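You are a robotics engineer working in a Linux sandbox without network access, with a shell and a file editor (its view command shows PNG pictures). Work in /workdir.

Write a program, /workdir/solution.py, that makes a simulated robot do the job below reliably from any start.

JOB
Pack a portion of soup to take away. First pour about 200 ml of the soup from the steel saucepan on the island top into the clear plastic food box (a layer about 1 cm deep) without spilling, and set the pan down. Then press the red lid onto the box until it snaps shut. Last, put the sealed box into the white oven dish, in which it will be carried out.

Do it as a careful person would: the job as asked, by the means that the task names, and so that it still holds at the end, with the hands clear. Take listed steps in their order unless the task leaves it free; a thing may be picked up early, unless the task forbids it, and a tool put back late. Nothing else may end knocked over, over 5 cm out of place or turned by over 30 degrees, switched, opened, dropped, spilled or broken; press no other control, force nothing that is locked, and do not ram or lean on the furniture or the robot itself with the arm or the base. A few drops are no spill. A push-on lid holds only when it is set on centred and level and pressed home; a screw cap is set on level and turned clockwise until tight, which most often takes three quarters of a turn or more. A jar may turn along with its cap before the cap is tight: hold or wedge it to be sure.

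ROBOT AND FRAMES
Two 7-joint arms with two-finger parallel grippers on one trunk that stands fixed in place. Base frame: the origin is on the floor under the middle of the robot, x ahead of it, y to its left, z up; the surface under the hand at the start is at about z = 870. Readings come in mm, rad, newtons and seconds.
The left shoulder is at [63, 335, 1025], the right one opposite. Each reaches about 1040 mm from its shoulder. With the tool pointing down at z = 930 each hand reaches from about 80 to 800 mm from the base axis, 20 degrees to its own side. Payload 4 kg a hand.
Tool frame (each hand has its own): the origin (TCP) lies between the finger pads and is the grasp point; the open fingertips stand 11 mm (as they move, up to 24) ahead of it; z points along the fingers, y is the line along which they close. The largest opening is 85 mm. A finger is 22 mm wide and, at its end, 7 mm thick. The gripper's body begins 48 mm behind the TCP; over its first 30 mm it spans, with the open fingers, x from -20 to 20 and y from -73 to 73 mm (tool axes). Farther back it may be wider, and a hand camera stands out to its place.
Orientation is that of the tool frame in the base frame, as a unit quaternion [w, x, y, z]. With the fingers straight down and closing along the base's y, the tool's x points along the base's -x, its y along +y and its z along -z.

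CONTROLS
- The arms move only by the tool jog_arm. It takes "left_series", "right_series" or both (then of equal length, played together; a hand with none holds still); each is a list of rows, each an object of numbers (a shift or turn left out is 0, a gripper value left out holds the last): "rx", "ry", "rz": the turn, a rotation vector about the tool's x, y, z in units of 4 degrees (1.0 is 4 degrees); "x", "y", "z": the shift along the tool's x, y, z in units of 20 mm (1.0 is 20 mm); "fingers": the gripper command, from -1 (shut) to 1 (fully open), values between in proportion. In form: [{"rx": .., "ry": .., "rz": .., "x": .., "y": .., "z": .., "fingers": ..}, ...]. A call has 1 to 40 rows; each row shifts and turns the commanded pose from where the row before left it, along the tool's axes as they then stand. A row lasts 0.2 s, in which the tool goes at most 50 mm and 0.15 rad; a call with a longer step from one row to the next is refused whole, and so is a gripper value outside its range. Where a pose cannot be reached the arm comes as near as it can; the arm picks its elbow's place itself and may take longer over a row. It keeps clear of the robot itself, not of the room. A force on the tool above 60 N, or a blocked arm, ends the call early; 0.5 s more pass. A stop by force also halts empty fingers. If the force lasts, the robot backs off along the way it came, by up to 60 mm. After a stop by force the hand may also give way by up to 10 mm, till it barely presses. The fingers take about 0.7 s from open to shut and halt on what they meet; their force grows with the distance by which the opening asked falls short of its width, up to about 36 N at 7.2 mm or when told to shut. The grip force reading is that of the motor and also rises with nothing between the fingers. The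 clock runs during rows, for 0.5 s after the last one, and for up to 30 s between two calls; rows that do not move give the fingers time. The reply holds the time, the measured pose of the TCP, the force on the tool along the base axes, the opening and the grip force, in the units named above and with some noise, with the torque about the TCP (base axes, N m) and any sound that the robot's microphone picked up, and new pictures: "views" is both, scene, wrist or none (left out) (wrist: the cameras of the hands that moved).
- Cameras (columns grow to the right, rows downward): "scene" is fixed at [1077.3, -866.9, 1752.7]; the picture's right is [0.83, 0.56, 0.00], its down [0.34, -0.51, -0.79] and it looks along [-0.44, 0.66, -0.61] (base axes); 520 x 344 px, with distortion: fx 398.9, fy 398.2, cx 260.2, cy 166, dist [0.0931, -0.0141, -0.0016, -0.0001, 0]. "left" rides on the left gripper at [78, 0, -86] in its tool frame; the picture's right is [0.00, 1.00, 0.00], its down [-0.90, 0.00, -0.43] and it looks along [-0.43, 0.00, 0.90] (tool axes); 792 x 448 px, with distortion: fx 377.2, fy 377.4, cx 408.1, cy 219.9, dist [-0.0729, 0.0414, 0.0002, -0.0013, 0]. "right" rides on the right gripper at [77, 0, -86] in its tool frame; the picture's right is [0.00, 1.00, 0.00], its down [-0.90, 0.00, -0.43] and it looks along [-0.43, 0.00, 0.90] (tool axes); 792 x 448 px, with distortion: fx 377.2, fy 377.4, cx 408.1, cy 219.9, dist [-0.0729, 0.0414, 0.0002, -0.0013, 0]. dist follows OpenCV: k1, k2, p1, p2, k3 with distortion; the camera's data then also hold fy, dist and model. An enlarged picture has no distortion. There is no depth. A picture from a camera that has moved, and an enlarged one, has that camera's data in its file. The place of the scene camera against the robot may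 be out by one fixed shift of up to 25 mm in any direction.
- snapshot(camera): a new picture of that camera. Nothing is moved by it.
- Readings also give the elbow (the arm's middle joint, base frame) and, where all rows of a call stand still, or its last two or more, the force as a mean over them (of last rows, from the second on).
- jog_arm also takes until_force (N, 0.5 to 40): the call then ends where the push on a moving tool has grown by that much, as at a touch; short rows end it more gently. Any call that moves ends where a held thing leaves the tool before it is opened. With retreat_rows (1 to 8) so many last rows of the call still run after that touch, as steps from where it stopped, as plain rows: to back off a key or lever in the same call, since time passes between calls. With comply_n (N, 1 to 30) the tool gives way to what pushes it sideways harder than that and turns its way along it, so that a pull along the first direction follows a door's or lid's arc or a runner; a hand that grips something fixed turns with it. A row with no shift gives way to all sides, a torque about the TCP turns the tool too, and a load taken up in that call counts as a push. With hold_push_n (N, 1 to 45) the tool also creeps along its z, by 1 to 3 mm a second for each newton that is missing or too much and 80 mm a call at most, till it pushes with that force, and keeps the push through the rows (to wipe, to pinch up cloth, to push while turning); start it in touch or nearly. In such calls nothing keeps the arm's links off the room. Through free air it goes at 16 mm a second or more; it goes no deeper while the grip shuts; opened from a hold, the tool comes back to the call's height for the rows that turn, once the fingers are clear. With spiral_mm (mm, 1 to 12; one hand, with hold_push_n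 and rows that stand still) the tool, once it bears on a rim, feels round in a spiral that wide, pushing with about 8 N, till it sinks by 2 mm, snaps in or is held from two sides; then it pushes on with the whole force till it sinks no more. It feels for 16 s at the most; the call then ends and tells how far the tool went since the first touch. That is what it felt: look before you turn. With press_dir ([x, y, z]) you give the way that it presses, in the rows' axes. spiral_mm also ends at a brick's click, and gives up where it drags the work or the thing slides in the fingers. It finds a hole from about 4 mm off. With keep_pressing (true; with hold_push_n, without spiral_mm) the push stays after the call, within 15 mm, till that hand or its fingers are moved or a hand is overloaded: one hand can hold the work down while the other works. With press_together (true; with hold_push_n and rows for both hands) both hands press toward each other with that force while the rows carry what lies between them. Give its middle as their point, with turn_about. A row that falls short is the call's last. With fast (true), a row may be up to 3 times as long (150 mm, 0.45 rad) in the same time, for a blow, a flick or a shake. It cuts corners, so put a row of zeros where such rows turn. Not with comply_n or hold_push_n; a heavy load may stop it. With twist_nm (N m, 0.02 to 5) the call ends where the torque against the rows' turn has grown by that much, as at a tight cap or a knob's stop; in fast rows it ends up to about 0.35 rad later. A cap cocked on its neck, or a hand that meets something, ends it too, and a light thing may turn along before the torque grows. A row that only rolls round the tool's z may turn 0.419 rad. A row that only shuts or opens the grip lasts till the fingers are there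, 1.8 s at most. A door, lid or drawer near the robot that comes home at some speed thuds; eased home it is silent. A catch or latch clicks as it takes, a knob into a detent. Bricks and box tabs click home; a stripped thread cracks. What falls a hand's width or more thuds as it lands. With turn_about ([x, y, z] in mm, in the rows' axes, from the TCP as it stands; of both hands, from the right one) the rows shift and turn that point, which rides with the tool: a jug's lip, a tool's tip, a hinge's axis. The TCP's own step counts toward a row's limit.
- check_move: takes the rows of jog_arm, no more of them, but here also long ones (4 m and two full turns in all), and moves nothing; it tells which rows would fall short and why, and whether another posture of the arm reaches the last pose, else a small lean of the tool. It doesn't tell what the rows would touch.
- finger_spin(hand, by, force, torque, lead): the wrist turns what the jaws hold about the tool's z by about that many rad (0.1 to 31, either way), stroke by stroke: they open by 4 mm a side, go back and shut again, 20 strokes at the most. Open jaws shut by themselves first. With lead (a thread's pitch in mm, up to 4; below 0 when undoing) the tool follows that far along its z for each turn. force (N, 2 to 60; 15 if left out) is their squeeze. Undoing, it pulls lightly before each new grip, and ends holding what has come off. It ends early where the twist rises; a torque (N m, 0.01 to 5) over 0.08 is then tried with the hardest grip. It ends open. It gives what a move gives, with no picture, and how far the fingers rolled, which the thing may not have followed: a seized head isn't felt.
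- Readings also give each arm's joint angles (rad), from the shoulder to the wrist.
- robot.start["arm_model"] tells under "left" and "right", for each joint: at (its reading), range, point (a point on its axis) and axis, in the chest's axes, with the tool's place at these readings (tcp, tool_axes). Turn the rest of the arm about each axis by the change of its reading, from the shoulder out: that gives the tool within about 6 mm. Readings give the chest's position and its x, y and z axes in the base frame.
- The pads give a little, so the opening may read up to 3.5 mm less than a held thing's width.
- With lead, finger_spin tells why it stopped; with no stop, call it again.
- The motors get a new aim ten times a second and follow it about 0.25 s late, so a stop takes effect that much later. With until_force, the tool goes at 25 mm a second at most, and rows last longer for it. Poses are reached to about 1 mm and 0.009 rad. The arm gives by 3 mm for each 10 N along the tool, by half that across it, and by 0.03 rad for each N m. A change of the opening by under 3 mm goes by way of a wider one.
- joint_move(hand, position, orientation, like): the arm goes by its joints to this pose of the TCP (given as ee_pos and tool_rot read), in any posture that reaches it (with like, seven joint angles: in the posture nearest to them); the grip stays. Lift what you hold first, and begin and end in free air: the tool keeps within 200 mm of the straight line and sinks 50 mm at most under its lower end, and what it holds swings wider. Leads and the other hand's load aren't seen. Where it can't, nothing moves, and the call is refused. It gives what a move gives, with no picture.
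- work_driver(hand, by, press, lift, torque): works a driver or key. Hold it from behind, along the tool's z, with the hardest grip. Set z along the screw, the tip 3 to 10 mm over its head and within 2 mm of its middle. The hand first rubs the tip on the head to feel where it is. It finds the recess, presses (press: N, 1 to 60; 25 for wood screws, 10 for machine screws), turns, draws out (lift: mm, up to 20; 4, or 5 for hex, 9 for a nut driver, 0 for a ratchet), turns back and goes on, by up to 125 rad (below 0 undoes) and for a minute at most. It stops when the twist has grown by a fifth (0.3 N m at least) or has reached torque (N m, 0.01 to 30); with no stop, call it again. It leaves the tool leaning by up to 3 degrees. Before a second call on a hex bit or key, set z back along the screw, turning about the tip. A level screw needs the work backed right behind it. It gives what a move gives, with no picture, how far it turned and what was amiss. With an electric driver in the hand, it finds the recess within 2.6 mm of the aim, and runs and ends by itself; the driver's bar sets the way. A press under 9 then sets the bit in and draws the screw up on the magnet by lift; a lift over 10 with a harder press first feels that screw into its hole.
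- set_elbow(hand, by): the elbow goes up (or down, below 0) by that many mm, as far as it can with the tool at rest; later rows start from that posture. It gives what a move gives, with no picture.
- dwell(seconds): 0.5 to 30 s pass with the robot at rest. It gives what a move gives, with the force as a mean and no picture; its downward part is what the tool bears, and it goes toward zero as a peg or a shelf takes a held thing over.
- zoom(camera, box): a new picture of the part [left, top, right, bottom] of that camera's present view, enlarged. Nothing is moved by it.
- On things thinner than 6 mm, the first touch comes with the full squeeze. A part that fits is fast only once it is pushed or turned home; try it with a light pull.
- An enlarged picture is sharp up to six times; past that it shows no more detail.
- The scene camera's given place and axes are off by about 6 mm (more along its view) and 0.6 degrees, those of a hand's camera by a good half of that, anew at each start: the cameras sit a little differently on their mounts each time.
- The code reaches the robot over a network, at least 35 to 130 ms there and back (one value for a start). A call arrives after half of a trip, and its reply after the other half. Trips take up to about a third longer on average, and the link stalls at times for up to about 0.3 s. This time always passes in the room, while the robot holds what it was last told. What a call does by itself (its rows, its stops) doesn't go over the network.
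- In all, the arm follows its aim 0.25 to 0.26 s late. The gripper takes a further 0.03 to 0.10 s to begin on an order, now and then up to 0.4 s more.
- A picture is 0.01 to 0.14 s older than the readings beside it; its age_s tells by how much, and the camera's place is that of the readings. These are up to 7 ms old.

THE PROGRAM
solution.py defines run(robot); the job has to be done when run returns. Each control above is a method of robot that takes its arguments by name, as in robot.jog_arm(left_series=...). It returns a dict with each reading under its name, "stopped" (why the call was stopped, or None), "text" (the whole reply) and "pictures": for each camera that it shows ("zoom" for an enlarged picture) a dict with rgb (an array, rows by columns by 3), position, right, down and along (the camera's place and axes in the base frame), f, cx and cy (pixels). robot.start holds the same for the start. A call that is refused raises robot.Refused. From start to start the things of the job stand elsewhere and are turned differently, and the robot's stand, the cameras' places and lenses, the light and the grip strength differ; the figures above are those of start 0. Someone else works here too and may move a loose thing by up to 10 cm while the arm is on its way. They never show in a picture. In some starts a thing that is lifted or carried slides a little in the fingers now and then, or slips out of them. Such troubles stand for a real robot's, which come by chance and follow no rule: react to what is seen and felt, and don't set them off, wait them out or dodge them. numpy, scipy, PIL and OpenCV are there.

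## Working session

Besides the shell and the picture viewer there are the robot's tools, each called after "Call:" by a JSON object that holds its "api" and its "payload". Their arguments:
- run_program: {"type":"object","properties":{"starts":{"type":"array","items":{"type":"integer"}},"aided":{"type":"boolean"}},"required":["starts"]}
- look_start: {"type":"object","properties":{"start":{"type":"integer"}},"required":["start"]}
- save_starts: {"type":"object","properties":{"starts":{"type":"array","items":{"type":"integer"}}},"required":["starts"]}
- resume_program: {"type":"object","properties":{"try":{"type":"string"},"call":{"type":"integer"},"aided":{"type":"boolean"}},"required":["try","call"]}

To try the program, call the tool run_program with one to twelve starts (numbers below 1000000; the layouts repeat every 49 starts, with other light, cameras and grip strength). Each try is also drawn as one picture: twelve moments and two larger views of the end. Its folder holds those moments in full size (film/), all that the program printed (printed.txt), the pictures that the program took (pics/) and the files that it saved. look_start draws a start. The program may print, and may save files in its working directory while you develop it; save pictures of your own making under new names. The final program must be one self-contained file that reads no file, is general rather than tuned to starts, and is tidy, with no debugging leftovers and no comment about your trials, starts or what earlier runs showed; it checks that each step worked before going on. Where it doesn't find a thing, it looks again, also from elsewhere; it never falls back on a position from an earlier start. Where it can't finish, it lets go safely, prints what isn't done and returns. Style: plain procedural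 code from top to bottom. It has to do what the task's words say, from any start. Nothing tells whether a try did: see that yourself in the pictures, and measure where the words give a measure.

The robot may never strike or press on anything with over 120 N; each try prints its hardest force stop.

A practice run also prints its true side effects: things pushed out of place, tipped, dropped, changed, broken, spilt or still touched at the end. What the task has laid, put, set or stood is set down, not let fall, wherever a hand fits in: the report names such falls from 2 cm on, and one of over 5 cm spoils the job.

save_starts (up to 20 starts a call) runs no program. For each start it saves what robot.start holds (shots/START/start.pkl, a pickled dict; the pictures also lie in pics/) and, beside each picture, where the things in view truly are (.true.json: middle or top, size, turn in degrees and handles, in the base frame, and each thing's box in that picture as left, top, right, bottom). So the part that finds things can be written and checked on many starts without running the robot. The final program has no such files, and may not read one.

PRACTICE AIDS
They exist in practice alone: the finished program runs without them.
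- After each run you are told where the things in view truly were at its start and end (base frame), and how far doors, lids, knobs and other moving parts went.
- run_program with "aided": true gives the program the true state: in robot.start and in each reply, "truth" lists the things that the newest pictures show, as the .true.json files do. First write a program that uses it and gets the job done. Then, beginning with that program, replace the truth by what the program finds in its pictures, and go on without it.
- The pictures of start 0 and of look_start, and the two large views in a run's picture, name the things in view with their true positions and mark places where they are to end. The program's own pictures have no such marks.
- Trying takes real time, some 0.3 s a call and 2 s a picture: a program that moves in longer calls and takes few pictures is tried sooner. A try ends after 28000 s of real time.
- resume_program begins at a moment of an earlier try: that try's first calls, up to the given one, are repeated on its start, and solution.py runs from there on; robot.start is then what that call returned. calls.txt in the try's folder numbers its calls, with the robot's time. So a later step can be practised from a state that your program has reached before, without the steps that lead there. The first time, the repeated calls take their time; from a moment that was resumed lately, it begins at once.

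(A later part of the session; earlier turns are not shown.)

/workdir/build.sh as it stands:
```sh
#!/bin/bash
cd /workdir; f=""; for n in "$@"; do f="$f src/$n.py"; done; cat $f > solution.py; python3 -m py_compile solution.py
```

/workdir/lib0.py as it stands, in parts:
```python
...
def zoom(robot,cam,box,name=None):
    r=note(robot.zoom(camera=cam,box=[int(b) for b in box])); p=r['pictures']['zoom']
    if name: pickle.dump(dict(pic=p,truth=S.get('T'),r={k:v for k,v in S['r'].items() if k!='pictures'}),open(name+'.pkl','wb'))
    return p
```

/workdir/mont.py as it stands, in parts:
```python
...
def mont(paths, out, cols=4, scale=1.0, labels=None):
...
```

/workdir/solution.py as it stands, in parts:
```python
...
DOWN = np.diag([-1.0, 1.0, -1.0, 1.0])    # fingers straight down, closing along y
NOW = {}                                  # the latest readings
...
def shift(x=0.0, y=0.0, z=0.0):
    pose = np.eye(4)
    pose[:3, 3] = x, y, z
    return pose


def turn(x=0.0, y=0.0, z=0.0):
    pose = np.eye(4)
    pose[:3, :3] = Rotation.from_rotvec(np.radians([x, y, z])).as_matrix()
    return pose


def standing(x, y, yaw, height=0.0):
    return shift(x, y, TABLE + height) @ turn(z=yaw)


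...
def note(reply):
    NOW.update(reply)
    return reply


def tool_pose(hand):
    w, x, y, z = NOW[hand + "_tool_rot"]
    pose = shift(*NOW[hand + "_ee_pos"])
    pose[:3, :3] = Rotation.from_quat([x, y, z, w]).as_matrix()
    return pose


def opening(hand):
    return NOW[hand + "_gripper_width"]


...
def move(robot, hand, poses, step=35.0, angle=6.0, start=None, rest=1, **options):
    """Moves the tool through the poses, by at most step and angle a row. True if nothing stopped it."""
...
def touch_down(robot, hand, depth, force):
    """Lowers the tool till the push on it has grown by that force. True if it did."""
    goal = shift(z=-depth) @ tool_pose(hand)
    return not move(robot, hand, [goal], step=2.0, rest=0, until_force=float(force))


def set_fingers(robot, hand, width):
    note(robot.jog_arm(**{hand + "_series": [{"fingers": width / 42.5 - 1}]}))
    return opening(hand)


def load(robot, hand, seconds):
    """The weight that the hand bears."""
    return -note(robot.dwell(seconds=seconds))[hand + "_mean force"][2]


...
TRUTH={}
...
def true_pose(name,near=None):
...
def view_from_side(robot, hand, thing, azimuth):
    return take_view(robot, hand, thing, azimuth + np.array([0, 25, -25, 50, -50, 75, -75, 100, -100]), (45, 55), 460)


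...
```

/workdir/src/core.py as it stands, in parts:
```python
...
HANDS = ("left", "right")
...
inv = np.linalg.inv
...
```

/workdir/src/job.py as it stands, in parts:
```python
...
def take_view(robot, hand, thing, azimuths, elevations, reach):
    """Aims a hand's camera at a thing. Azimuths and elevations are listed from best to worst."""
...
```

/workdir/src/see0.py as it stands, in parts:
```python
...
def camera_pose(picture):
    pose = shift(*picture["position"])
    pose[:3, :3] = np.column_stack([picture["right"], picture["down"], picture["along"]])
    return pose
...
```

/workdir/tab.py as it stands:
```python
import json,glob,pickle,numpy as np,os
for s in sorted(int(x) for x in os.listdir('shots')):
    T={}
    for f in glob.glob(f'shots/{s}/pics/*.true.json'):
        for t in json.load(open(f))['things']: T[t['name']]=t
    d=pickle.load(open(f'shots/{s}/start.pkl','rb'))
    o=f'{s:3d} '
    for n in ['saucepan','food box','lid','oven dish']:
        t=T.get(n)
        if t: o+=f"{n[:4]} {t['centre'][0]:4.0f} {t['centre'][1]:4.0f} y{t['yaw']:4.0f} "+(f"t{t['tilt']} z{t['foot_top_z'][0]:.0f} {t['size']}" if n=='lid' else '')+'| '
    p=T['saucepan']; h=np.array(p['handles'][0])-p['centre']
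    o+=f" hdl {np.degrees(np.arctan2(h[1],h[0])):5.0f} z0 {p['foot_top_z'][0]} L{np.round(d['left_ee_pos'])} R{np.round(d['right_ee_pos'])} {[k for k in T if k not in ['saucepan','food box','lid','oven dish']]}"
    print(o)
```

```bash
cd /workdir && ls runs | tail -12; cat runs/030_start2/printed.txt; tail -8 runs/030_start2/calls.txt | cut -c1-400; cat runs/029_start2/printed.txt | head -20; python3 tab.py | head -60
```

```text
022_start5
022_start6
022_start7
023_start2
024_start2
024_start9
025_start2
026_start2
027_start2
028_start2
029_start2
030_start2
start p[358.0, -44.2, 965.7] w20.6 F[0.0, -1.0, -3.5] M[0.33, 0.02, 0.01] t0 z29 [ 0.  0. 29.] None None
carry p[393.5, -52.1, 966.3] w19.8 F[0.9, -0.1, -4.2] M[0.35, -0.03, -0.02] t1 z28 [ 0. -1. 29.] None None
carry p[427.5, -61.9, 965.2] w19.8 F[-0.7, 0.3, -4.2] M[0.28, -0.14, 0.0] t1 z26 [ 0. -1. 29.] None None
carry p[462.7, -69.7, 965.9] w19.8 F[0.7, -0.4, -3.6] M[0.25, -0.23, 0.01] t1 z25 [ 0. -1. 29.] None None
carry p[498.7, -78.4, 966.5] w19.8 F[0.7, 1.0, -3.4] M[0.25, -0.3, -0.04] t2 z25 [ 0.  0. 29.] None None
carry p[509.4, -80.7, 965.9] w19.8 F[0.4, -0.1, -3.9] M[0.2, -0.28, 0.01] t3 z22 [-1. -1. 29.] None None
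carry p[509.3, -80.7, 966.2] w19.8 F[-0.1, -0.2, -4.0] M[0.21, -0.3, 0.0] t3 z22 [-1. -1. 29.] None None
carry p[508.8, -80.8, 965.5] w19.8 F[-0.1, -0.1, -3.5] M[0.19, -0.3, -0.03] t3 z21 [-1. -1. 30.] None None
touch p[509.7, -79.4, 945.6] w19.8 F[0.3, 0.5, -3.2] M[0.2, -0.29, 0.02] t3 z0 [-2. -1. 29.] None None
open p[508.7, -79.6, 945.0] w34.4 F[-0.1, -0.2, -1.3] M[0.01, 0.0, 0.0] t1 z0 [ 0.  0. 29.] None None
out p[514.1, -75.1, 949.7] w34.4 F[0.2, 0.0, -1.2] M[-0.01, 0.01, -0.01] t0 z0 [ 0.  0. 32.] pop None
out p[514.1, -75.1, 949.8] w34.4 F[1.1, 1.6, -0.6] M[0.05, -0.04, 0.0] t0 z0 [ 0.  0. 32.] None None
out p[516.1, -72.4, 952.0] w34.4 F[0.6, 0.8, 0.8] M[0.01, 0.01, 0.01] t0 z0 [ 0.  0. 31.] None None
out p[517.4, -69.5, 954.2] w34.4 F[-0.3, 0.2, -0.5] M[0.01, 0.03, 0.02] t0 z0 [ 0.  0. 31.] None None
170 315.7 s jog_arm
171 315.8 s snapshot
172 316.6 s jog_arm
173 316.6 s snapshot
174 317.6 s jog_arm
175 317.6 s snapshot
176 318.6 s jog_arm
177 318.7 s snapshot
82.5 t=63 err=0 dz=0 0.9 | shut w20.7 F1.9 t1 z0 | 30 w20.6 F-3.7 t2 z27 | shake w20.6 F-3.8 t1 z29 | free w34.0 F0.0 t0 z0
92.5 t=63 err=0 dz=0 0.6 | shut w20.3 F0.1 t0 z0 | 30 w19.9 F-3.0 t11 z-2 | shake w18.8 F0.7 t9 z-2 | free w34.7 F-0.1 t0 z0
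92.5 t=60 err=0 dz=0 0.9 | shut w20.4 F-0.0 t0 z0 | 30 w19.9 F-2.7 t11 z-2 | shake w19.0 F-0.8 t9 z-2 | free w34.1 F0.1 t0 z0
92.5 t=63 err=5 dz=2 0.9 | shut w25.9 F3.0 t0 z0 | 30 w19.3 F-1.0 t11 z-2 | shake w18.1 F0.6 t12 z-2 | free w34.8 F-0.1 t0 z0
92.5 t=66 err=-4 dz=-2 1.0 | shut w19.9 F-0.1 t0 z0 | 30 w19.4 F-1.2 t10 z-2 | shake w18.3 F0.0 t10 z-2 | free w34.8 F-0.1 t0 z0
92.5 t=66 err=3 dz=-1 0.3 | shut w20.5 F-0.1 t1 z0 | 30 w19.9 F-3.8 t1 z30 | shake w19.9 F-3.6 t0 z29 | free w34.1 F-0.1 t0 z0
  0 sauc  480 -446 y-134 | food  522  -12 y -88 | lid  390  270 y 180 t4 z869 [185.0, 165.0, 17.0]| oven  909   31 y-129 |  hdl  -134 z0 870.0 L[ 362.  104. 1142.] R[ 402. -223. 1142.] []
  1 sauc  504 -523 y -65 | food  355 -144 y  74 | lid  340  220 y 180 t4 z869 [185.0, 165.0, 17.0]| oven  843   -1 y -54 |  hdl   -65 z0 870.0 L[ 540.   63. 1142.] R[ 426. -337. 1142.] []
  2 sauc  397 -564 y 178 | food  353 -113 y-174 | lid  340  270 y 180 t4 z869 [185.0, 165.0, 17.0]| oven  750   97 y -11 |  hdl   178 z0 870.0 L[ 362.  103. 1188.] R[ 366. -278. 1192.] []
  3 sauc  490 -285 y  90 | food  520   41 y -71 | lid  440  270 y 180 t4 z869 [185.0, 165.0, 17.0]| oven  984  112 y 162 |  hdl    91 z0 870.0 L[ 346.  146. 1223.] R[ 432. -158. 1142.] []
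  4 sauc  612 -237 y  94 | food  351 -111 y-100 | lid  340  270 y 180 t4 z869 [185.0, 165.0, 17.0]| oven  821  216 y  65 |  hdl    94 z0 870.0 L[ 427.  169. 1142.] R[ 395. -235. 1142.] []
  5 sauc  516 -492 y -66 | food  438 -155 y  74 | lid  390  320 y 180 t4 z869 [185.0, 165.0, 17.0]| oven  894   33 y  29 |  hdl   -66 z0 870.0 L[ 369.   75. 1142.] R[ 398. -230. 1142.] []
  6 sauc  505 -433 y  26 | food  496   39 y -23 | lid  390  270 y 180 t4 z869 [185.0, 165.0, 17.0]| oven  849  142 y  -6 |  hdl    26 z0 870.0 L[ 356.  121. 1208.] R[ 430. -162. 1142.] []
  7 sauc  573 -510 y   7 | food  400   78 y-110 | lid  390  320 y 180 t4 z869 [185.0, 165.0, 17.0]| oven  599 -164 y 178 |  hdl     7 z0 870.0 L[ 347.  146. 1222.] R[ 414. -200. 1142.] []
  8 sauc  616 -355 y 162 | food  474  -48 y 141 | lid  390  220 y 180 t4 z869 [185.0, 165.0, 17.0]| oven  977    5 y-105 |  hdl   162 z0 870.0 L[ 349.  141. 1168.] R[ 294. -590. 1187.] []
  9 sauc  474 -566 y-136 | food  430 -157 y 125 | lid  390  220 y 180 t4 z869 [185.0, 165.0, 17.0]| oven  789   47 y -77 |  hdl  -136 z0 870.0 L[ 372.   59. 1142.] R[ 343. -306. 1211.] []
 10 sauc  532 -401 y -54 | food  499   44 y  79 | lid  440  270 y 180 t4 z869 [185.0, 165.0, 17.0]| oven  974  101 y   6 |  hdl   -54 z0 870.0 L[ 327.  186. 1206.] R[ 352. -133. 1184.] []
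 11 sauc  500 -500 y -62 | food  458 -122 y  76 | lid  390  270 y 180 t4 z869 [185.0, 165.0, 17.0]| oven  883  -16 y-133 |  hdl   -62 z0 870.0 L[ 369.   74. 1180.] R[ 376. -265. 1142.] []
 12 sauc  493 -374 y-109 | food  498   86 y 102 | lid  390  320 y 180 t4 z869 [185.0, 165.0, 17.0]| oven  866  -76 y-154 |  hdl  -109 z0 870.0 L[ 392.  240. 1182.] R[ 344. -152. 1205.] []
 13 sauc  417 -298 y  95 | food  375   27 y-101 | lid  340  270 y 180 t4 z869 [185.0, 165.0, 17.0]| oven  856   42 y  -1 |  hdl    95 z0 870.0 L[ 354.  128. 1164.] R[ 353. -130. 1198.] []
 14 sauc  481 -392 y -36 | food  541  -50 y-114 | lid  390  270 y 180 t4 z869 [185.0, 165.0, 17.0]| oven  956  104 y-131 |  hdl   -36 z0 870.0 L[ 357.  119. 1204.] R[ 354. -127. 1199.] []
 15 sauc  463 -551 y -98 | food  430 -104 y 113 | lid  390  220 y 180 t4 z869 [185.0, 165.0, 17.0]| oven  898  113 y 149 |  hdl   -98 z0 870.0 L[ 372.   58. 1142.] R[ 409. -211. 1142.] []
 16 sauc  611  226 y-156 | food  346  353 y -52 | lid  120  502 y-135 t4 z869 [185.0, 165.0, 17.0]| oven  535  901 y  22 |  hdl  -156 z0 870.0 L[ 417.  468. 1142.] R[ 375.   29. 1171.] []
 17 sauc  565 -394 y -83 | food  546    9 y   7 | lid  340  270 y 180 t4 z869 [185.0, 165.0, 17.0]| oven  832  306 y 175 |  hdl   -83 z0 870.0 L[ 388.  248. 1142.] R[ 425. -176. 1141.] []
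 18 sauc  502 -527 y 146 | food  342  -10 y -93 | lid  340  270 y 180 t4 z869 [185.0, 165.0, 17.0]| oven  752  -56 y -37 |  hdl   146 z0 870.0 L[ 371.   62. 1180.] R[ 381. -258. 1142.] []
 19 sauc  411 -301 y -97 | food  408   30 y -15 | lid  390  270 y 180 t4 z869 [185.0, 165.0, 17.0]| oven  852  193 y 104 |  hdl   -97 z0 870.0 L[ 342.  156. 1224.] R[ 439. -137. 1142.] []
 20 sauc  513 -483 y-133 | food  431  -53 y  57 | lid  390  270 y 180 t4 z869 [185.0, 165.0, 17.0]| oven  895  -58 y   5 |  hdl  -132 z0 870.0 L[ 366.   85. 1189.] R[ 340. -162. 1196.] []
 21 sauc  570 -653 y-154 | food  741 -214 y-180 | lid  440  270 y 180 t4 z869 [185.0, 165.0, 17.0]| oven  726  125 y  83 |  hdl  -154 z0 870.0 L[ 372.   55. 1142.] R[ 385. -252. 1197.] []
 22 sauc  636 -491 y-155 | food  681  -57 y  95 | lid  390  220 y 180 t4 z869 [185.0, 165.0, 17.0]| oven  881  260 y-152 |  hdl  -155 z0 870.0 L[ 363.   98. 1142.] R[ 300. -580. 1142.] []
 23 sauc  375 -612 y-106 | food  398 -288 y  30 | lid  340  270 y 180 t4 z869 [185.0, 165.0, 17.0]| oven  799 -135 y -25 |  hdl  -106 z0 870.0 L[ 460.    5. 1172.] R[ 437. -450. 1142.] []
 24 sauc  558 -402 y 172 | food  458 -158 y -92 | lid  440  220 y 180 t4 z869 [185.0, 165.0, 17.0]| oven  957 -223 y 172 |  hdl   172 z0 870.0 L[ 365.   89. 1195.] R[ 282. -249. 1254.] []
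 25 sauc  551 -659 y  12 | food  548 -239 y -80 | lid  440  220 y 180 t4 z869 [185.0, 165.0, 17.0]| oven  850  -28 y  10 |  hdl    12 z0 870.0 L[ 460.    4. 1142.] R[ 341. -308. 1229.] []
 26 sauc  604 -289 y  -5 | food  502   -2 y 159 | lid  390  270 y 180 t4 z869 [185.0, 165.0, 17.0]| oven  910  286 y-124 |  hdl    -5 z0 870.0 L[ 334.  173. 1189.] R[ 333. -549. 1142.] []
 27 sauc  551 -351 y -28 | food  431   91 y -91 | lid  390  320 y 180 t4 z869 [185.0, 165.0, 17.0]| oven  848  104 y -58 |  hdl   -28 z0 870.0 L[ 374.  268. 1200.] R[ 368.  -79. 1166.] []
 28 sauc  514 -247 y  31 | food  532   49 y -57 | lid  390  270 y 180 t4 z869 [185.0, 165.0, 17.0]| oven  955   66 y-139 |  hdl    32 z0 870.0 L[ 330.  181. 1226.] R[ 360. -109. 1184.] []
 29 sauc  485 -548 y 137 | food  501  -79 y  16 | lid  390  270 y 180 t4 z869 [185.0, 165.0, 17.0]| oven  882   87 y  13 |  hdl   137 z0 870.0 L[ 360.  109. 1142.] R[ 369. -274. 1201.] []
 30 sauc  550 -429 y -63 | food  485   31 y 174 | lid  440  270 y 180 t4 z869 [185.0, 165.0, 17.0]| oven 1009    5 y  64 |  hdl   -63 z0 870.0 L[ 342.  157. 1164.] R[ 358. -115. 1191.] []
 31 sauc  503 -477 y -19 | food  489   19 y 123 | lid  390  270 y 180 t4 z869 [185.0, 165.0, 17.0]| oven  833 -136 y-170 |  hdl   -19 z0 870.0 L[ 358.  117. 1177.] R[ 393. -239. 1164.] []
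 32 sauc  638 -328 y   3 | food  559  -45 y 112 | lid  440  270 y 180 t4 z869 [185.0, 165.0, 17.0]| oven  960  250 y-172 |  hdl     3 z0 870.0 L[ 423.  180. 1142.] R[ 316. -567. 1164.] []
 33 sauc  439 -481 y -28 | food  535   31 y  24 | lid  340  270 y 180 t4 z869 [185.0, 165.0, 17.0]| oven  918  -75 y 119 |  hdl   -28 z0 870.0 L[ 360.  108. 1142.] R[ 323. -193. 1230.] []
 34 sauc  520 -585 y -93 | food  513   54 y-105 | lid  340  270 y 180 t4 z869 [185.0, 165.0, 17.0]| oven  776   57 y  77 |  hdl   -93 z0 870.0 L[ 342.  158. 1223.] R[ 348. -143. 1165.] []
 35 sauc  605 -429 y-178 | food  609  -60 y 100 | lid  440  220 y 180 t4 z869 [185.0, 165.0, 17.0]| oven  957  -94 y 166 |  hdl  -177 z0 870.0 L[ 359.  113. 1171.] R[ 394. -236. 1185.] []
 36 sauc  621 -551 y-103 | food  485  -10 y-171 | lid  340  270 y 180 t4 z869 [185.0, 165.0, 17.0]| oven  796  234 y-119 |  hdl  -103 z0 870.0 L[ 339.  164. 1220.] R[ 350. -139. 1168.] []
 37 sauc  548 -320 y  46 | food  513   -4 y 156 | lid  390  270 y 180 t4 z869 [185.0, 165.0, 17.0]| oven  948  212 y  33 |  hdl    45 z0 870.0 L[ 418.  191. 1162.] R[ 323. -561. 1189.] []
 38 sauc  445 -297 y -90 | food  540  100 y -51 | lid  440  320 y 180 t4 z869 [185.0, 165.0, 17.0]| oven  883  255 y-147 |  hdl   -90 z0 870.0 L[ 308.  216. 1216.] R[ 363.  -98. 1170.] []
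 39 sauc  492 -405 y  -5 | food  487 -166 y 165 | lid  390  270 y 180 t4 z869 [185.0, 165.0, 17.0]| oven  844  -85 y 159 |  hdl    -5 z0 870.0 L[ 371.   64. 1142.] R[ 286. -244. 1254.] []
 40 sauc  626 -429 y-109 | food  435  102 y-136 | lid  390  320 y 180 t4 z869 [185.0, 165.0, 17.0]| oven  906   79 y-165 |  hdl  -109 z0 870.0 L[ 344.  151. 1191.] R[ 367.  -83. 1184.] []
 41 sauc  476 -449 y-118 | food  379  -82 y 175 | lid  340  320 y 180 t4 z869 [185.0, 165.0, 17.0]| oven  849   52 y -58 |  hdl  -118 z0 870.0 L[ 368.   76. 1142.] R[ 389. -245. 1142.] []
 42 sauc  549 -334 y 164 | food  395   -1 y  77 | lid  390  270 y 180 t4 z869 [185.0, 165.0, 17.0]| oven  810  185 y -39 |  hdl   164 z0 870.0 L[ 334.  174. 1177.] R[ 352. -132. 1174.] []
 43 sauc  507 -408 y  21 | food  419  -18 y -35 | lid  340  320 y 180 t4 z869 [185.0, 165.0, 17.0]| oven  914   45 y 117 |  hdl    21 z0 870.0 L[ 348.  143. 1209.] R[ 428. -169. 1142.] []
 44 sauc  367 -361 y  79 | food  444    5 y -64 | lid  340  270 y 180 t4 z869 [185.0, 165.0, 17.0]| oven  791   40 y  78 |  hdl    78 z0 870.0 L[ 349.  142. 1204.] R[ 327. -187. 1230.] []
 45 sauc  693 -512 y -68 | food  625  194 y -37 | lid  340  270 y 180 t4 z869 [185.0, 165.0, 17.0]| oven  969   60 y  34 |  hdl   -68 z0 870.0 L[ 386.  250. 1142.] R[ 362. -102. 1142.] []
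 46 sauc  491 -522 y-171 | food  405 -227 y -86 | lid  390  270 y 180 t4 z869 [185.0, 165.0, 17.0]| oven  860  -52 y 106 |  hdl  -171 z0 870.0 L[ 458.   35. 1142.] R[ 382. -386. 1142.] []
 47 sauc  536 -384 y-122 | food  471  -65 y 164 | lid  390  220 y 180 t4 z869 [185.0, 165.0, 17.0]| oven  882  125 y  36 |  hdl  -122 z0 870.0 L[ 362.  103. 1196.] R[ 429. -165. 1142.] []
 48 sauc  740 -583 y -18 | food  440  -13 y  87 | lid  390  270 y 180 t4 z869 [185.0, 165.0, 17.0]| oven  844  -82 y 150 |  hdl   -18 z0 870.0 L[ 366.   86. 1142.] R[ 277. -600. 1142.] []
```

```bash
cd /workdir && cat runs/030_start2/calls.txt | sed -n '130,180p' | cut -c1-100 | tr '\n' ';'; ls runs/030_start2 runs/030_start2/pics | head -50; cat last.sh; cat mont.py
```

```text
130 260.5 s jog_arm;131 264.2 s joint_move;132 265.1 s jog_arm;133 265.2 s snapshot;134 266.4 s jog_arm;135 266.4 s snapshot;136 271.0 s jog_arm;137 272.0 s jog_arm;138 272.1 s snapshot;139 281.6 s jog_arm;140 282.5 s jog_arm;141 283.7 s jog_arm;142 286.0 s jog_arm;143 291.6 s jog_arm;144 293.1 s dwell;145 293.1 s snapshot;146 295.6 s jog_arm;147 297.1 s dwell;148 297.2 s snapshot;149 299.5 s jog_arm;150 301.1 s dwell;151 301.1 s snapshot;152 302.8 s jog_arm;153 302.8 s snapshot;154 304.2 s jog_arm;155 304.3 s snapshot;156 305.6 s jog_arm;157 305.7 s snapshot;158 307.1 s jog_arm;159 307.2 s snapshot;160 308.7 s jog_arm;161 308.7 s snapshot;162 309.6 s jog_arm;163 309.7 s snapshot;164 310.5 s jog_arm;165 310.5 s snapshot;166 313.3 s jog_arm;167 313.4 s snapshot;168 314.3 s jog_arm;169 314.4 s snapshot;170 315.7 s jog_arm;171 315.8 s snapshot;172 316.6 s jog_arm;173 316.6 s snapshot;174 317.6 s jog_arm;175 317.6 s snapshot;176 318.6 s jog_arm;177 318.7 s snapshot;runs/030_start2:
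calls.txt
film
film.png
log001.pkl
log002.pkl
log003.pkl
log004.pkl
log005.pkl
log006.pkl
log007.pkl
log008.pkl
log009.pkl
log010.pkl
log011.pkl
log012.pkl
log013.pkl
log014.pkl
pics
printed.txt
solution.py

runs/030_start2/pics:
183_left.json
183_left.png
185_left.json
185_left.png
187_left.json
187_left.png
189_left.json
189_left.png
191_left.json
191_left.png
193_left.json
193_left.png
195_left.json
195_left.png
197_left.json
197_left.png
199_left.json
199_left.png
201_left.json
201_left.png
203_left.json
203_left.png
205_left.json
205_left.png
208_left.json
208_left.png
210_left.json
#!/bin/bash
R=$(ls -d runs/* | tail -1); cut -c1-${W:-200} $R/printed.txt | grep -v "${1:-^zzz}"; python3 mont.py view/a.png ${2:-3} ${3:-1} $(ls $R/pics/*.png | grep -v /000_)
import sys, cv2, numpy as np
def mont(paths, out, cols=4, scale=1.0, labels=None):
    ims=[]
    for i,p in enumerate(paths):
        im=cv2.imread(p) if isinstance(p,str) else p.copy()
        im=cv2.resize(im,None,fx=scale,fy=scale,interpolation=cv2.INTER_AREA if scale<1 else cv2.INTER_CUBIC)
        if labels is not None or isinstance(p,str):
            cv2.putText(im,str(labels[i]) if labels is not None else p[-28:],(4,16),cv2.FONT_HERSHEY_SIMPLEX,0.5,(0,255,255),1)
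        ims.append(im)
    h=max(i.shape[0] for i in ims); w=max(i.shape[1] for i in ims)
    rows=(len(ims)+cols-1)//cols
    M=np.zeros((rows*h,cols*w,3),np.uint8)
    for i,im in enumerate(ims):
        M[i//cols*h:i//cols*h+im.shape[0],i%cols*w:i%cols*w+im.shape[1]]=im
    cv2.imwrite(out,M)
if __name__=='__main__':
    mont(sys.argv[4:],sys.argv[1],int(sys.argv[2]),float(sys.argv[3]))
```

```bash
cd /workdir && cat runs/029_start2/solution.py | tail -32; cat > src/t1.py <<'EOF'
def clamp_grasp(side, t=63, half=82.5):
    return turn(z=side)@shift(0,half-12,17)@turn(x=-t)@DOWN@shift(0,10.15,8.4-22.3)
def run(robot):
    note(robot.start); NOW["arm_model"]=pickle.load(open('/workdir/shots/0/start.pkl','rb'))['arm_model']
    h='left'; NOW.update({k:v for k,v in pickle.load(open('/workdir/runs/029_start2/log004.pkl','rb'))['now'].items() if k=='mounts'})
    note(robot.dwell(seconds=0.5))
    def st(tag):
        r=robot.snapshot(camera='scene')
        for t in r.get('truth') or []: TRUTH[t['name']]=t
        t=TRUTH['food box']
        print(f"{tag} p{NOW[h+'_ee_pos']} w{opening(h)} F{NOW[h+'_contact_force']} t{t['tilt']} c{t['centre']} {np.subtract(TRUTH['lid']['centre'],t['centre'])} {NOW.pop('heard',None)} {str(NOW['stopped'])[:40]}")
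    st('start')
    lid=true_pose('lid',standing(0,0,0))
    print(view_from_side(robot,'right',shift(*tool_pose(h)[:3,3]),0) if 0 else '')
    touch_down(robot,h,40,3.2); st('touch')
    for w in (26,34,42,50): set_fingers(robot,h,w); st('open')
    for k in range(4): move(robot,h,[tool_pose(h)@shift(z=-6)],step=6); st('out')
EOF
./build.sh core see0 aid0 job t1
```

```text
    NOW["mounts"] = {hand: inv(tool_pose(hand)) @ camera_pose(robot.start["pictures"][hand]) for hand in HANDS}
    steps = [(pour_soup, "pouring the soup"), (seal_box, "sealing the box"), (pack_box, "putting the box into the dish")]
    for number, (step, _) in enumerate(steps):
        try:
            step(robot)
        except (RuntimeError, robot.Refused) as trouble:
            print(f"Not done: {', '.join(name for _, name in steps[number:])} ({trouble}).")
            break
    for hand in HANDS:
        park(robot, hand)
def run(robot):
    note(robot.start); NOW["arm_model"]=pickle.load(open('/workdir/shots/0/start.pkl','rb'))['arm_model']
    h='left'
    def st(tag):
        r=robot.dwell(seconds=1); note(r); grab(robot,h,tag); t=TRUTH['food box']
        return f" | {tag} w{opening(h)} F{NOW[h+'_mean force'][2]:.1f} t{t['tilt']} z{t['foot_top_z'][0]-870:.0f}"
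    rise(robot,h,160); side=0
    for half,t,err,dz,gy in [(82.5,63,0,0,-80),(92.5,63,0,0,0),(92.5,60,0,0,0),(92.5,63,5,2,0),(92.5,66,-4,-2,0),(92.5,66,3,-1,0)]:
        grab(robot,h,''); lid=true_pose('lid',standing(0,0,0 if half<90 else -90))
        if half>90: lid=lid@turn(z=90)
        c,s=np.cos(np.radians(t)),np.sin(np.radians(t)); w=20.3
        lid=lid@shift(0,err,dz)
        g=lid@shift(0,half-12,17)@turn(x=-t)@DOWN@shift(0,w/2,8.4-22.3); back=lambda d:lid@shift(0,d,0)@inv(lid)@g
        move(robot,h,[shift(z=90)@back(45),shift(z=25)@back(45)]); set_fingers(robot,h,w+25); move(robot,h,[back(25)],rest=2); move(robot,h,[back(-6)],step=5,rest=2)
        out=f'{half} t={t} err={err} dz={dz} {distance(back(-6),tool_pose(h)):.1f}'
        set_fingers(robot,h,0); out+=st('shut'); p=tool_pose(h)
        move(robot,h,[shift(z=30)@p],step=4); out+=st('30')
        move(robot,h,[shift(60,40,70)@p,shift(0,0,30)@p],step=30); out+=st('shake')
        goal=standing(480,-110,gy,52)
        hold=inv(lid@shift(0,-6-err,0))@p
        move(robot,h,glide(tool_pose(h),shift(z=30)@goal@hold,6)+[shift(z=10)@goal@hold],step=15); touch_down(robot,h,20,3.2); set_fingers(robot,h,w+14); p=tool_pose(h); move(robot,h,[p@shift(z=-35)],step=6); out+=st('free'); print(out)
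        rise(robot,h,150)
```

Call:
{"api": "resume_program", "payload": {"try": "030_start2", "call": 151, "aided": true}}

```text
start 2: the program ran to its end; ended at 315 s after 20 calls; force stops 0; side effects: none; picture: runs/031_start2/film.png
truly, at the start (base frame, mm): saucepan middle [397.0, -564.0, 919.0], turned 178.0 degrees; food box middle [353.0, -113.0, 900.0], turned -174.0 degrees; oven dish middle [750.0, 97.0, 900.0], turned -11.0 degrees; lid middle [340.0, 270.0, 883.0], turned 180.0 degrees
truly, at the end (base frame, mm): saucepan middle [398.0, -564.0, 919.0], turned 179.0 degrees; food box middle [367.0, -134.0, 900.0], turned -174.0 degrees; oven dish middle [750.0, 97.0, 900.0], turned -11.0 degrees; lid middle [367.0, -134.0, 929.0], turned -174.0 degrees
start p[357.7, -43.7, 966.3] w20.5 F[0.2, 0.3, -3.1] t0 c[367.0, -133.0, 931.0] [ 0.  0. 29.] None None

touch p[357.6, -44.9, 936.1] w19.9 F[0.1, -0.7, -2.6] t0 c[367.0, -134.0, 901.0] [ 0.  0. 29.] None stopped in row 18 (left hand): the force
open p[357.6, -44.8, 936.2] w26.1 F[0.2, -0.5, 0.3] t0 c[367.0, -134.0, 900.0] [ 0.  0. 29.] None None
open p[357.5, -44.8, 936.1] w34.6 F[0.5, -0.2, -0.2] t0 c[367.0, -134.0, 900.0] [ 0.  0. 29.] None None
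open p[357.5, -44.8, 936.2] w42.7 F[0.1, 0.5, -1.0] t0 c[367.0, -134.0, 900.0] [ 0.  0. 29.] None None
open p[357.5, -44.8, 936.1] w50.5 F[-0.9, -0.1, -1.0] t0 c[367.0, -134.0, 900.0] [ 0.  0. 29.] None None
out p[357.0, -39.1, 938.7] w50.5 F[-0.1, 0.4, -0.1] t0 c[367.0, -134.0, 900.0] [ 0.  0. 29.] None None
out p[356.6, -34.1, 941.2] w50.5 F[-0.3, 0.0, 0.6] t0 c[367.0, -134.0, 900.0] [ 0.  0. 29.] None None
out p[356.3, -29.0, 943.8] w50.5 F[0.4, -0.1, -0.5] t0 c[367.0, -134.0, 900.0] [ 0.  0. 29.] None None
out p[355.7, -23.1, 947.3] w50.5 F[1.2, -0.9, -0.4] t0 c[367.0, -134.0, 900.0] [ 0.  0. 29.] None None
```

```bash
cd /workdir && cat > src/t1.py <<'EOF'
def clamp_grasp(side, t=63, half=82.5):
    return turn(z=side)@shift(0,half-12,17)@turn(x=-t)@DOWN@shift(0,10.15,8.4-22.3)
def run(robot):
    note(robot.start); NOW["arm_model"]=pickle.load(open('/workdir/shots/0/start.pkl','rb'))['arm_model']
    h='left'; NOW.update({k:v for k,v in pickle.load(open('/workdir/runs/029_start2/log004.pkl','rb'))['now'].items() if k=='mounts'})
    note(robot.dwell(seconds=0.5))
    def st(tag,cam=False):
        heard=NOW.pop('heard',None); r=note(robot.dwell(seconds=1.5)); r=robot.snapshot(camera='scene')
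        for t in r.get('truth') or []: TRUTH[t['name']]=t
        t=TRUTH['food box']
        print(f"{tag} z{NOW[h+'_ee_pos'][2]} w{opening(h)} F{np.array(NOW[h+'_mean force'])} t{t['tilt']} c{np.array(t['centre'])} {np.subtract(TRUTH['lid']['centre'],t['centre'])[2]} {heard} {NOW.pop('heard','')}")
        if cam: robot.zoom(camera='right',box=[300,160,500,273])
    st('start')
    lid=true_pose('lid',standing(0,0,0))
    edge=lid@shift(0,82.5,0)
    print(take_view(robot,'right',shift(*edge[:3,3]),[0,-20,20,180],(10,15,20,30),330))
    p=tool_pose(h); p=edge@turn(x=5)@inv(edge)@p
    move(robot,h,[p]); touch_down(robot,h,40,1.5); st('touch',1)
    for w in (24,28): set_fingers(robot,h,w); st('open',1)
    out=lid[:3,1]
    for k in range(6): move(robot,h,[shift(*out*4)@tool_pose(h)],step=4); st('out',1)
EOF
./build.sh core see0 aid0 job t1
```

```text
(no output)
```

Call:
{"api": "resume_program", "payload": {"try": "030_start2", "call": 151, "aided": true}}

```text
start 2: the program crashed; ended at 304 s after 3 calls; force stops 0; side effects: food box is still touched; food box/cap is still touched; picture: runs/032_start2/film.png
truly, at the start (base frame, mm): saucepan middle [397.0, -564.0, 919.0], turned 178.0 degrees; food box middle [353.0, -113.0, 900.0], turned -174.0 degrees; oven dish middle [750.0, 97.0, 900.0], turned -11.0 degrees; lid middle [340.0, 270.0, 883.0], turned 180.0 degrees
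truly, at the end (base frame, mm): saucepan middle [398.0, -564.0, 919.0], turned 179.0 degrees; food box middle [366.0, -133.0, 931.0], turned -174.0 degrees; oven dish middle [750.0, 97.0, 900.0], turned -11.0 degrees; lid middle [367.0, -133.0, 960.0], turned -174.0 degrees
start z966.3 w20.5 F[ 0.   0.  -3.6] t1 c[ 366. -133.  931.] 29.0 None 
Traceback (most recent call last):
  File "solution.py", line 709, in run
    print(take_view(robot,'right',shift(*edge[:3,3]),[0,-20,20,180],(10,15,20,30),330))
          ~~~~~~~~~^^^^^^^^^^^^^^^^^^^^^^^^^^^^^^^^^^^^^^^^^^^^^^^^^^^^^^^^^^^^^^^^^^^
  File "solution.py", line 311, in take_view
    poses.append([camera @ inv(NOW["mounts"][hand])])
                               ~~~^^^^^^^^^^
KeyError: 'mounts'
```

```bash
cd /workdir && cat >> src/aid0.py <<'EOF'
def resumed(robot):
    s=pickle.load(open('/workdir/shots/0/start.pkl','rb')); note(s)
    NOW["mounts"] = {hand: inv(tool_pose(hand)) @ camera_pose(s["pictures"][hand]) for hand in HANDS}
    note(robot.start); note(robot.dwell(seconds=0.5))
EOF
python3 - <<'EOF'
import re
s=open('/workdir/src/t1.py').read()
a=s.index('    note(robot.start)'); b=s.index('    def st(')
s=s[:a]+"    resumed(robot); h='left'\n"+s[b:]
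open('/workdir/src/t1.py','w').write(s)
EOF
./build.sh core see0 aid0 job t1
```

```text
(no output)
```

Call:
{"api": "resume_program", "payload": {"try": "030_start2", "call": 151, "aided": true}}

```text
start 2: the program ran to its end; ended at 337 s after 40 calls; force stops 0; side effects: none; picture: runs/033_start2/film.png
truly, at the start (base frame, mm): saucepan middle [397.0, -564.0, 919.0], turned 178.0 degrees; food box middle [353.0, -113.0, 900.0], turned -174.0 degrees; oven dish middle [750.0, 97.0, 900.0], turned -11.0 degrees; lid middle [340.0, 270.0, 883.0], turned 180.0 degrees
truly, at the end (base frame, mm): saucepan middle [398.0, -564.0, 919.0], turned 179.0 degrees; food box middle [366.0, -130.0, 900.0], turned -174.0 degrees; oven dish middle [750.0, 97.0, 900.0], turned -11.0 degrees; lid middle [366.0, -130.0, 929.0], turned -174.0 degrees
start z966.3 w20.5 F[ 0.   0.  -3.6] t1 c[ 366. -133.  931.] 29.0 None 
False
touch z949.6 w20.1 F[ 0.  -0.  -2.8] t5 c[ 366. -131.  906.] 29.0 None 
open z949.3 w24.4 F[-0.2  0.1 -1.6] t4 c[ 366. -131.  905.] 29.0 None 
open z949.0 w28.2 F[ 0.  -0.1 -1.6] t3 c[ 366. -131.  904.] 29.0 None 
out z948.7 w28.2 F[-0.2  0.1 -1.4] t3 c[ 366. -130.  903.] 29.0 None 
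out z948.7 w28.2 F[-0.   0.4 -1.4] t2 c[ 366. -129.  902.] 29.0 None 
out z949.9 w27.6 F[-0.2  0.   0.2] t0 c[ 366. -130.  900.] 29.0 None 
out z949.5 w27.6 F[-0.1 -0.1 -0.1] t0 c[ 366. -130.  900.] 29.0 None 
out z949.7 w27.6 F[ 0.  -0.1  0. ] t0 c[ 366. -130.  900.] 29.0 None 
out z949.7 w27.6 F[ 0.2 -0.  -0.1] t0 c[ 366. -130.  900.] 29.0 None
```

```bash
cd /workdir && python3 - <<'EOF'
s=open('/workdir/src/t1.py').read()
a=s.index("    print(take_view")
s=s[:a]+'''    p=tool_pose(h); p=edge@turn(x=5)@inv(edge)@p
    move(robot,h,[p]); touch_down(robot,h,40,1.5); st('touch')
    for w in (34,): set_fingers(robot,h,w); st('open')
    out=lid[:3,1]
    for k in range(3): move(robot,h,[shift(z=4)@tool_pose(h)],step=4); st('up')
    for k in range(2): move(robot,h,[shift(z=-6)@tool_pose(h)],step=6); st('down')
    for k in range(2): move(robot,h,[shift(z=9)@tool_pose(h)],step=9); st('up')
    move(robot,h,[shift(z=-18)@tool_pose(h)],step=6); st('down')
    for k in range(3): move(robot,h,[tool_pose(h)@shift(z=-9)],step=6); st('out')
'''
open('/workdir/src/t1.py','w').write(s)
EOF
./build.sh core see0 aid0 job t1
```

```text
(no output)
```

Call:
{"api": "resume_program", "payload": {"try": "030_start2", "call": 151, "aided": true}}

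```text
start 2: the program ran to its end; ended at 350 s after 43 calls; force stops 0; side effects: none; picture: runs/034_start2/film.png
truly, at the start (base frame, mm): saucepan middle [397.0, -564.0, 919.0], turned 178.0 degrees; food box middle [353.0, -113.0, 900.0], turned -174.0 degrees; oven dish middle [750.0, 97.0, 900.0], turned -11.0 degrees; lid middle [340.0, 270.0, 883.0], turned 180.0 degrees
truly, at the end (base frame, mm): saucepan middle [398.0, -564.0, 919.0], turned 179.0 degrees; food box middle [367.0, -138.0, 900.0], turned -174.0 degrees; oven dish middle [750.0, 97.0, 900.0], turned -11.0 degrees; lid middle [367.0, -138.0, 929.0], turned -174.0 degrees
start z966.3 w20.5 F[ 0.   0.  -3.6] t1 c[ 366. -133.  931.] 29.0 None 
touch z950.1 w20.1 F[ 0.1  0.1 -3.4] t5 c[ 366. -131.  906.] 29.0 None 
open z949.8 w34.6 F[ 0.3  0.1 -1.6] t2 c[ 366. -129.  903.] 29.0 None 
up z953.6 w34.6 F[-0.3  0.2 -1.3] t4 c[ 366. -130.  905.] 29.0 None 
up z958.0 w34.6 F[ 0.1  0.2 -1.5] t5 c[ 366. -131.  906.] 29.0 None 
up z962.4 w34.6 F[ 0.1  0.1 -1.5] t6 c[ 366. -132.  908.] 29.0 None 
down z956.3 w34.6 F[ 0.   0.5 -1.4] t4 c[ 367. -133.  905.] 29.0 None 
down z950.2 w34.6 F[-0.   0.2 -1.7] t2 c[ 367. -134.  902.] 29.0 None 
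up z959.6 w33.9 F[-0.1  0.   0.1] t0 c[ 367. -138.  900.] 29.0 None 
up z969.0 w33.9 F[-0.2 -0.2 -0.1] t0 c[ 367. -138.  900.] 29.0 None 
down z950.3 w33.9 F[-0.1 -0.1  0.1] t0 c[ 367. -138.  900.] 29.0 None 
out z955.1 w34.6 F[0.1 0.  0.1] t0 c[ 367. -138.  900.] 29.0 None 
out z960.5 w34.6 F[-0.1 -0.1  0.1] t0 c[ 367. -138.  900.] 29.0 None 
out z964.5 w34.6 F[ 0.   0.1 -0.2] t0 c[ 367. -138.  900.] 29.0 None
```

```bash
cd /workdir && python3 - <<'EOF'
s=open('/workdir/src/t1.py').read()
a=s.index("    p=tool_pose(h); p=edge")
s=s[:a]+'''    print(inv(lid)@tool_pose(h), NOW[h+'_joint angles'], NOW[h+'_elbow'])
    for k in range(7):
        r=note(robot.jog_arm(left_series=[{'z':-1.5/20},{}])); print(r['text'][:90] if r['stopped'] else '',end=''); st('out')
    print(inv(lid)@tool_pose(h), NOW[h+'_joint angles'], NOW[h+'_elbow'])
'''
open('/workdir/src/t1.py','w').write(s)
EOF
./build.sh core see0 aid0 job t1
```

```text
(no output)
```

Call:
{"api": "resume_program", "payload": {"try": "030_start2", "call": 169, "aided": true}}

```text
start 2: the program ran to its end; ended at 340 s after 24 calls; force stops 0; side effects: none; picture: runs/035_start2/film.png
truly, at the start (base frame, mm): saucepan middle [397.0, -564.0, 919.0], turned 178.0 degrees; food box middle [353.0, -113.0, 900.0], turned -174.0 degrees; oven dish middle [750.0, 97.0, 900.0], turned -11.0 degrees; lid middle [340.0, 270.0, 883.0], turned 180.0 degrees
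truly, at the end (base frame, mm): saucepan middle [398.0, -564.0, 919.0], turned 179.0 degrees; food box middle [435.0, -128.0, 900.0], turned 124.0 degrees; oven dish middle [750.0, 97.0, 900.0], turned -11.0 degrees; lid middle [435.0, -128.0, 929.0], turned 124.0 degrees
start z945.0 w34.5 F[ 0.1 -0.2 -1.7] t1 c[ 437. -127.  901.] 29.0 None 
[[-1.  -0.   0.  -0.4]
 [-0.   0.5 -0.9 86.5]
 [ 0.  -0.9 -0.5 23.5]
 [ 0.   0.   0.   1. ]] [0.309, 1.415, -0.63, 0.227, 2.751, -2.037, 0.3] [457.5, 212.5, 1090.4]
out z946.0 w34.5 F[-0.2 -0.2 -1.8] t1 c[ 437. -127.  901.] 30.0 None 
out z946.7 w34.5 F[ 0.3 -0.1 -1.5] t1 c[ 437. -127.  902.] 29.0 None 
out z947.5 w34.5 F[ 0.1  0.1 -1.6] t1 c[ 438. -127.  901.] 30.0 None 
out z947.9 w34.5 F[ 0.5  0.4 -1.4] t1 c[ 437. -127.  901.] 30.0 None 
out z948.5 w34.5 F[-0.2 -0.1 -1.8] t1 c[ 437. -127.  901.] 30.0 None 
out z949.4 w34.5 F[ 0.1  0.  -0. ] t0 c[ 435. -128.  900.] 29.0 None 
out z950.3 w34.5 F[-0.1 -0.2 -0.2] t0 c[ 435. -128.  900.] 29.0 None 
[[-1.  -0.   0.  -2.2]
 [-0.   0.5 -0.9 94.1]
 [ 0.  -0.9 -0.5 28.8]
 [ 0.   0.   0.   1. ]] [0.291, 1.445, -0.969, 0.19, 3.063, -2.049, 0.248] [460.8, 216.7, 1082.5]
```

```bash
cd /workdir && cat vt.py && python3 - <<'EOF'
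import pickle,glob
for r in ['024_start2','024_start9']:
    for f in sorted(glob.glob(f'runs/{r}/log*.pkl')):
        d=pickle.load(open(f,'rb')); print(f[-22:],d['tag'],d['camera'],d['seen'] if 0 else '',end=' | ')
    print()
EOF
cat shots/0/pics/000_scene.true.json | head -c 2500
```

```text
import numpy as np, cv2, pickle, json
np.set_printoptions(precision=1, suppress=True, linewidth=200)
def proj(pic,P):
    P=np.asarray(P,float); d=P-pic['position']
    z=d@pic['along']; x=d@pic['right']/z; y=d@pic['down']/z
    if pic.get('dist') is not None:
        k1,k2,p1,p2,k3=pic['dist']; r=x*x+y*y; s=1+r*(k1+r*(k2+r*k3))
        x,y=x*s+2*p1*x*y+p2*(r+2*x*x),y*s+p1*(r+2*y*y)+2*p2*x*y
    return np.stack([pic['cx']+pic['f']*x,pic['cy']+pic.get('fy',pic['f'])*y],-1)
def plane_view(pic,o,u,v,ur,vr,s=4,grid=10):
    U,V=np.meshgrid(np.arange(ur[0],ur[1],1/s),np.arange(vr[1],vr[0],-1/s))
    px=proj(pic,np.asarray(o)+U[...,None]*np.asarray(u)+V[...,None]*np.asarray(v)).astype(np.float32)
    im=cv2.remap(np.ascontiguousarray(pic['rgb'][...,::-1]),px[...,0],px[...,1],cv2.INTER_CUBIC)
    im=cv2.convertScaleAbs(im,alpha=1.5)
    ov=im.copy()
    if grid:
      for a in np.arange(np.ceil(ur[0]/grid)*grid,ur[1],grid):
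        x=int((a-ur[0])*s); cv2.line(ov,(x,0),(x,im.shape[0]),(255,255,0),1)
        if a%(2*grid)==0: cv2.putText(im,f'{a:.0f}',(x+1,10),0,0.35,(0,255,255),1); cv2.putText(ov,f'{a:.0f}',(x+1,10),0,0.35,(0,255,255),1)
      for a in np.arange(np.ceil(vr[0]/grid)*grid,vr[1],grid):
        y=int((vr[1]-a)*s); cv2.line(ov,(0,y),(im.shape[1],y),(255,255,0),1); cv2.putText(im,f'{a:.0f}',(1,y-1),0,0.35,(0,255,255),1); cv2.putText(ov,f'{a:.0f}',(1,y-1),0,0.35,(0,255,255),1)
    return cv2.addWeighted(im,0.8,ov,0.2,0)
def L(p): return pickle.load(open(p,'rb'))['pic']
def loadpic(png):
    d=json.load(open(png[:-4]+'.json')); d={k:(np.array(v) if isinstance(v,list) else v) for k,v in d.items()}
    d['rgb']=cv2.imread(png)[...,::-1].copy(); return d
/024_start2/log001.pkl search box scene  | /024_start2/log002.pkl measure box right  | /024_start2/log003.pkl search pan scene  | /024_start2/log004.pkl measure pan right  | /024_start2/log005.pkl measure pan right  | /024_start2/log006.pkl measure pan right  | /024_start2/log007.pkl hold right  | /024_start2/log008.pkl hold right  | /024_start2/log009.pkl hold right  | /024_start2/log010.pkl measure box left  | /024_start2/log011.pkl hold right  | /024_start2/log012.pkl measure box left  | /024_start2/log013.pkl hold right  | /024_start2/log014.pkl hold right  | /024_start2/log015.pkl hold right  | /024_start2/log016.pkl hold right  | /024_start2/log017.pkl hold right  | /024_start2/log018.pkl hold right  | /024_start2/log019.pkl hold right  | /024_start2/log020.pkl hold right  | /024_start2/log021.pkl hold right  | /024_start2/log022.pkl hold right  | /024_start2/log023.pkl hold right  | /024_start2/log024.pkl hold right  | /024_start2/log025.pkl hold right  | /024_start2/log026.pkl hold right  | /024_start2/log027.pkl hold right  |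 /024_start2/log028.pkl hold right  | /024_start2/log029.pkl hold right  | /024_start2/log030.pkl hold right  | /024_start2/log031.pkl hold right  | /024_start2/log032.pkl hold right  | /024_start2/log033.pkl hold right  | /024_start2/log034.pkl hold right  | /024_start2/log035.pkl hold right  | /024_start2/log036.pkl hold right  | /024_start2/log037.pkl search box scene  | /024_start2/log038.pkl measure box right  | /024_start2/log039.pkl search lid scene  | /024_start2/log040.pkl measure lid left  | /024_start2/log041.pkl measure lid left  | /024_start2/log042.pkl measure lid left  | /024_start2/log043.pkl measure box right  | /024_start2/log044.pkl measure lid right  | /024_start2/log045.pkl search sealed box scene  | /024_start2/log046.pkl measure sealed box right  | /024_start2/log047.pkl search dish scene  | /024_start2/log048.pkl measure dish left  | /024_start2/log049.pkl measure sealed box left  | /024_start2/log050.pkl measure sealed box left  | /024_start2/log051.pkl measure sealed box left  | /024_start2/log052.pkl search sealed box scene  | /024_start2/log053.pkl measure sealed box right  | /024_start2/log054.pkl search dish scene  | /024_start2/log055.pkl measure dish left  | /024_start2/log056.pkl measure sealed box left  | /024_start2/log057.pkl measure sealed box left  | /024_start2/log058.pkl measure sealed box left  | /024_start2/log059.pkl search sealed box scene  | /024_start2/log060.pkl measure sealed box right  | /024_start2/log061.pkl search dish scene  | /024_start2/log062.pkl measure dish left  | /024_start2/log063.pkl measure sealed box left  | /024_start2/log064.pkl measure sealed box left  | /024_start2/log065.pkl measure sealed box left  | /024_start2/log066.pkl search sealed box scene  | /024_start2/log067.pkl measure sealed box right  | /024_start2/log068.pkl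 search dish scene  | /024_start2/log069.pkl measure dish left  | /024_start2/log070.pkl measure sealed box left  | /024_start2/log071.pkl measure sealed box left  | /024_start2/log072.pkl measure sealed box left  | /024_start2/log073.pkl search sealed box scene  | /024_start2/log074.pkl measure sealed box right  | /024_start2/log075.pkl search dish scene  | /024_start2/log076.pkl measure dish left  | /024_start2/log077.pkl measure sealed box left  | /024_start2/log078.pkl measure sealed box left  | /024_start2/log079.pkl measure sealed box left  | 
/024_start9/log001.pkl search box scene  | /024_start9/log002.pkl measure box right  | /024_start9/log003.pkl search pan scene  | /024_start9/log004.pkl measure pan right  | /024_start9/log005.pkl measure pan right  | /024_start9/log006.pkl measure pan right  | /024_start9/log007.pkl hold right  | /024_start9/log008.pkl hold right  | /024_start9/log009.pkl hold right  | /024_start9/log010.pkl measure box left  | /024_start9/log011.pkl hold right  | /024_start9/log012.pkl measure box left  | /024_start9/log013.pkl hold right  | /024_start9/log014.pkl hold right  | /024_start9/log015.pkl hold right  | /024_start9/log016.pkl hold right  | /024_start9/log017.pkl hold right  | /024_start9/log018.pkl hold right  | /024_start9/log019.pkl hold right  | /024_start9/log020.pkl hold right  | /024_start9/log021.pkl hold right  | /024_start9/log022.pkl hold right  | /024_start9/log023.pkl hold right  | /024_start9/log024.pkl hold right  | /024_start9/log025.pkl hold right  | /024_start9/log026.pkl hold right  | /024_start9/log027.pkl hold right  | /024_start9/log028.pkl hold right  | /024_start9/log029.pkl hold right  | /024_start9/log030.pkl hold right  | /024_start9/log031.pkl hold right  | /024_start9/log032.pkl hold right  | /024_start9/log033.pkl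 search box scene  | /024_start9/log034.pkl measure box right  | /024_start9/log035.pkl search lid scene  | /024_start9/log036.pkl measure lid left  | /024_start9/log037.pkl measure lid left  | /024_start9/log038.pkl measure lid left  | /024_start9/log039.pkl measure box right  | /024_start9/log040.pkl measure lid right  | /024_start9/log041.pkl search sealed box scene  | /024_start9/log042.pkl measure sealed box right  | /024_start9/log043.pkl search dish scene  | /024_start9/log044.pkl measure dish left  | /024_start9/log045.pkl measure sealed box left  | /024_start9/log046.pkl measure sealed box left  | /024_start9/log047.pkl measure sealed box left  | /024_start9/log048.pkl search sealed box scene  | /024_start9/log049.pkl measure sealed box right  | /024_start9/log050.pkl search dish scene  | /024_start9/log051.pkl measure dish left  | /024_start9/log052.pkl measure sealed box left  | /024_start9/log053.pkl measure sealed box left  | /024_start9/log054.pkl measure sealed box left  | /024_start9/log055.pkl search sealed box scene  | /024_start9/log056.pkl measure sealed box right  | /024_start9/log057.pkl search dish scene  | /024_start9/log058.pkl measure dish left  | /024_start9/log059.pkl measure sealed box left  | /024_start9/log060.pkl measure sealed box left  | /024_start9/log061.pkl measure sealed box left  | /024_start9/log062.pkl search sealed box scene  | /024_start9/log063.pkl measure sealed box right  | /024_start9/log064.pkl search dish scene  | /024_start9/log065.pkl measure dish left  | /024_start9/log066.pkl measure sealed box left  | /024_start9/log067.pkl measure sealed box left  | /024_start9/log068.pkl measure sealed box left  | /024_start9/log069.pkl search sealed box scene  | /024_start9/log070.pkl measure sealed box right  | /024_start9/log071.pkl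 search dish scene  | /024_start9/log072.pkl measure dish left  | /024_start9/log073.pkl measure sealed box left  | /024_start9/log074.pkl measure sealed box left  | /024_start9/log075.pkl measure sealed box left  | 
{"time_s": 0.0, "things": [{"name": "saucepan", "centre": [480.0, -446.0, 919.0], "size": [344.0, 178.0, 97.0], "yaw": -134.0, "tilt": 0, "foot_top_z": [870.0, 967.0], "handles": [[404.0, -524.0, 955.0]], "box": [72, 220, 218, 297]}, {"name": "food box", "centre": [522.0, -12.0, 900.0], "size": [177.0, 157.0, 61.0], "yaw": -88.0, "tilt": 0, "foot_top_z": [870.0, 931.0], "box": [227, 158, 290, 209]}, {"name": "oven dish", "centre": [909.0, 31.0, 900.0], "size": [350.0, 220.0, 60.0], "yaw": -129.0, "tilt": 0, "foot_top_z": [870.0, 930.0], "handles": [[1014.0, 161.0, 926.0], [804.0, -99.0, 926.0]], "box": [317, 184, 445, 263]}, {"name": "lid", "centre": [390.0, 270.0, 883.0], "size": [185.0, 165.0, 17.0], "yaw": 180.0, "tilt": 4, "foot_top_z": [869.0, 897.0], "box": [242, 122, 299, 153]}]}
```

```bash
cd /workdir && python3 - <<'EOF'
import pickle,cv2
from mont import mont
fs=['runs/024_start2/log048.pkl','runs/024_start9/log044.pkl','runs/024_start2/log002.pkl','runs/024_start9/log042.pkl']
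mont([pickle.load(open(f,'rb'))['pic']['rgb'][...,::-1] for f in fs],'view/a.png',2,1)
EOF
```

```text
(no output)
```

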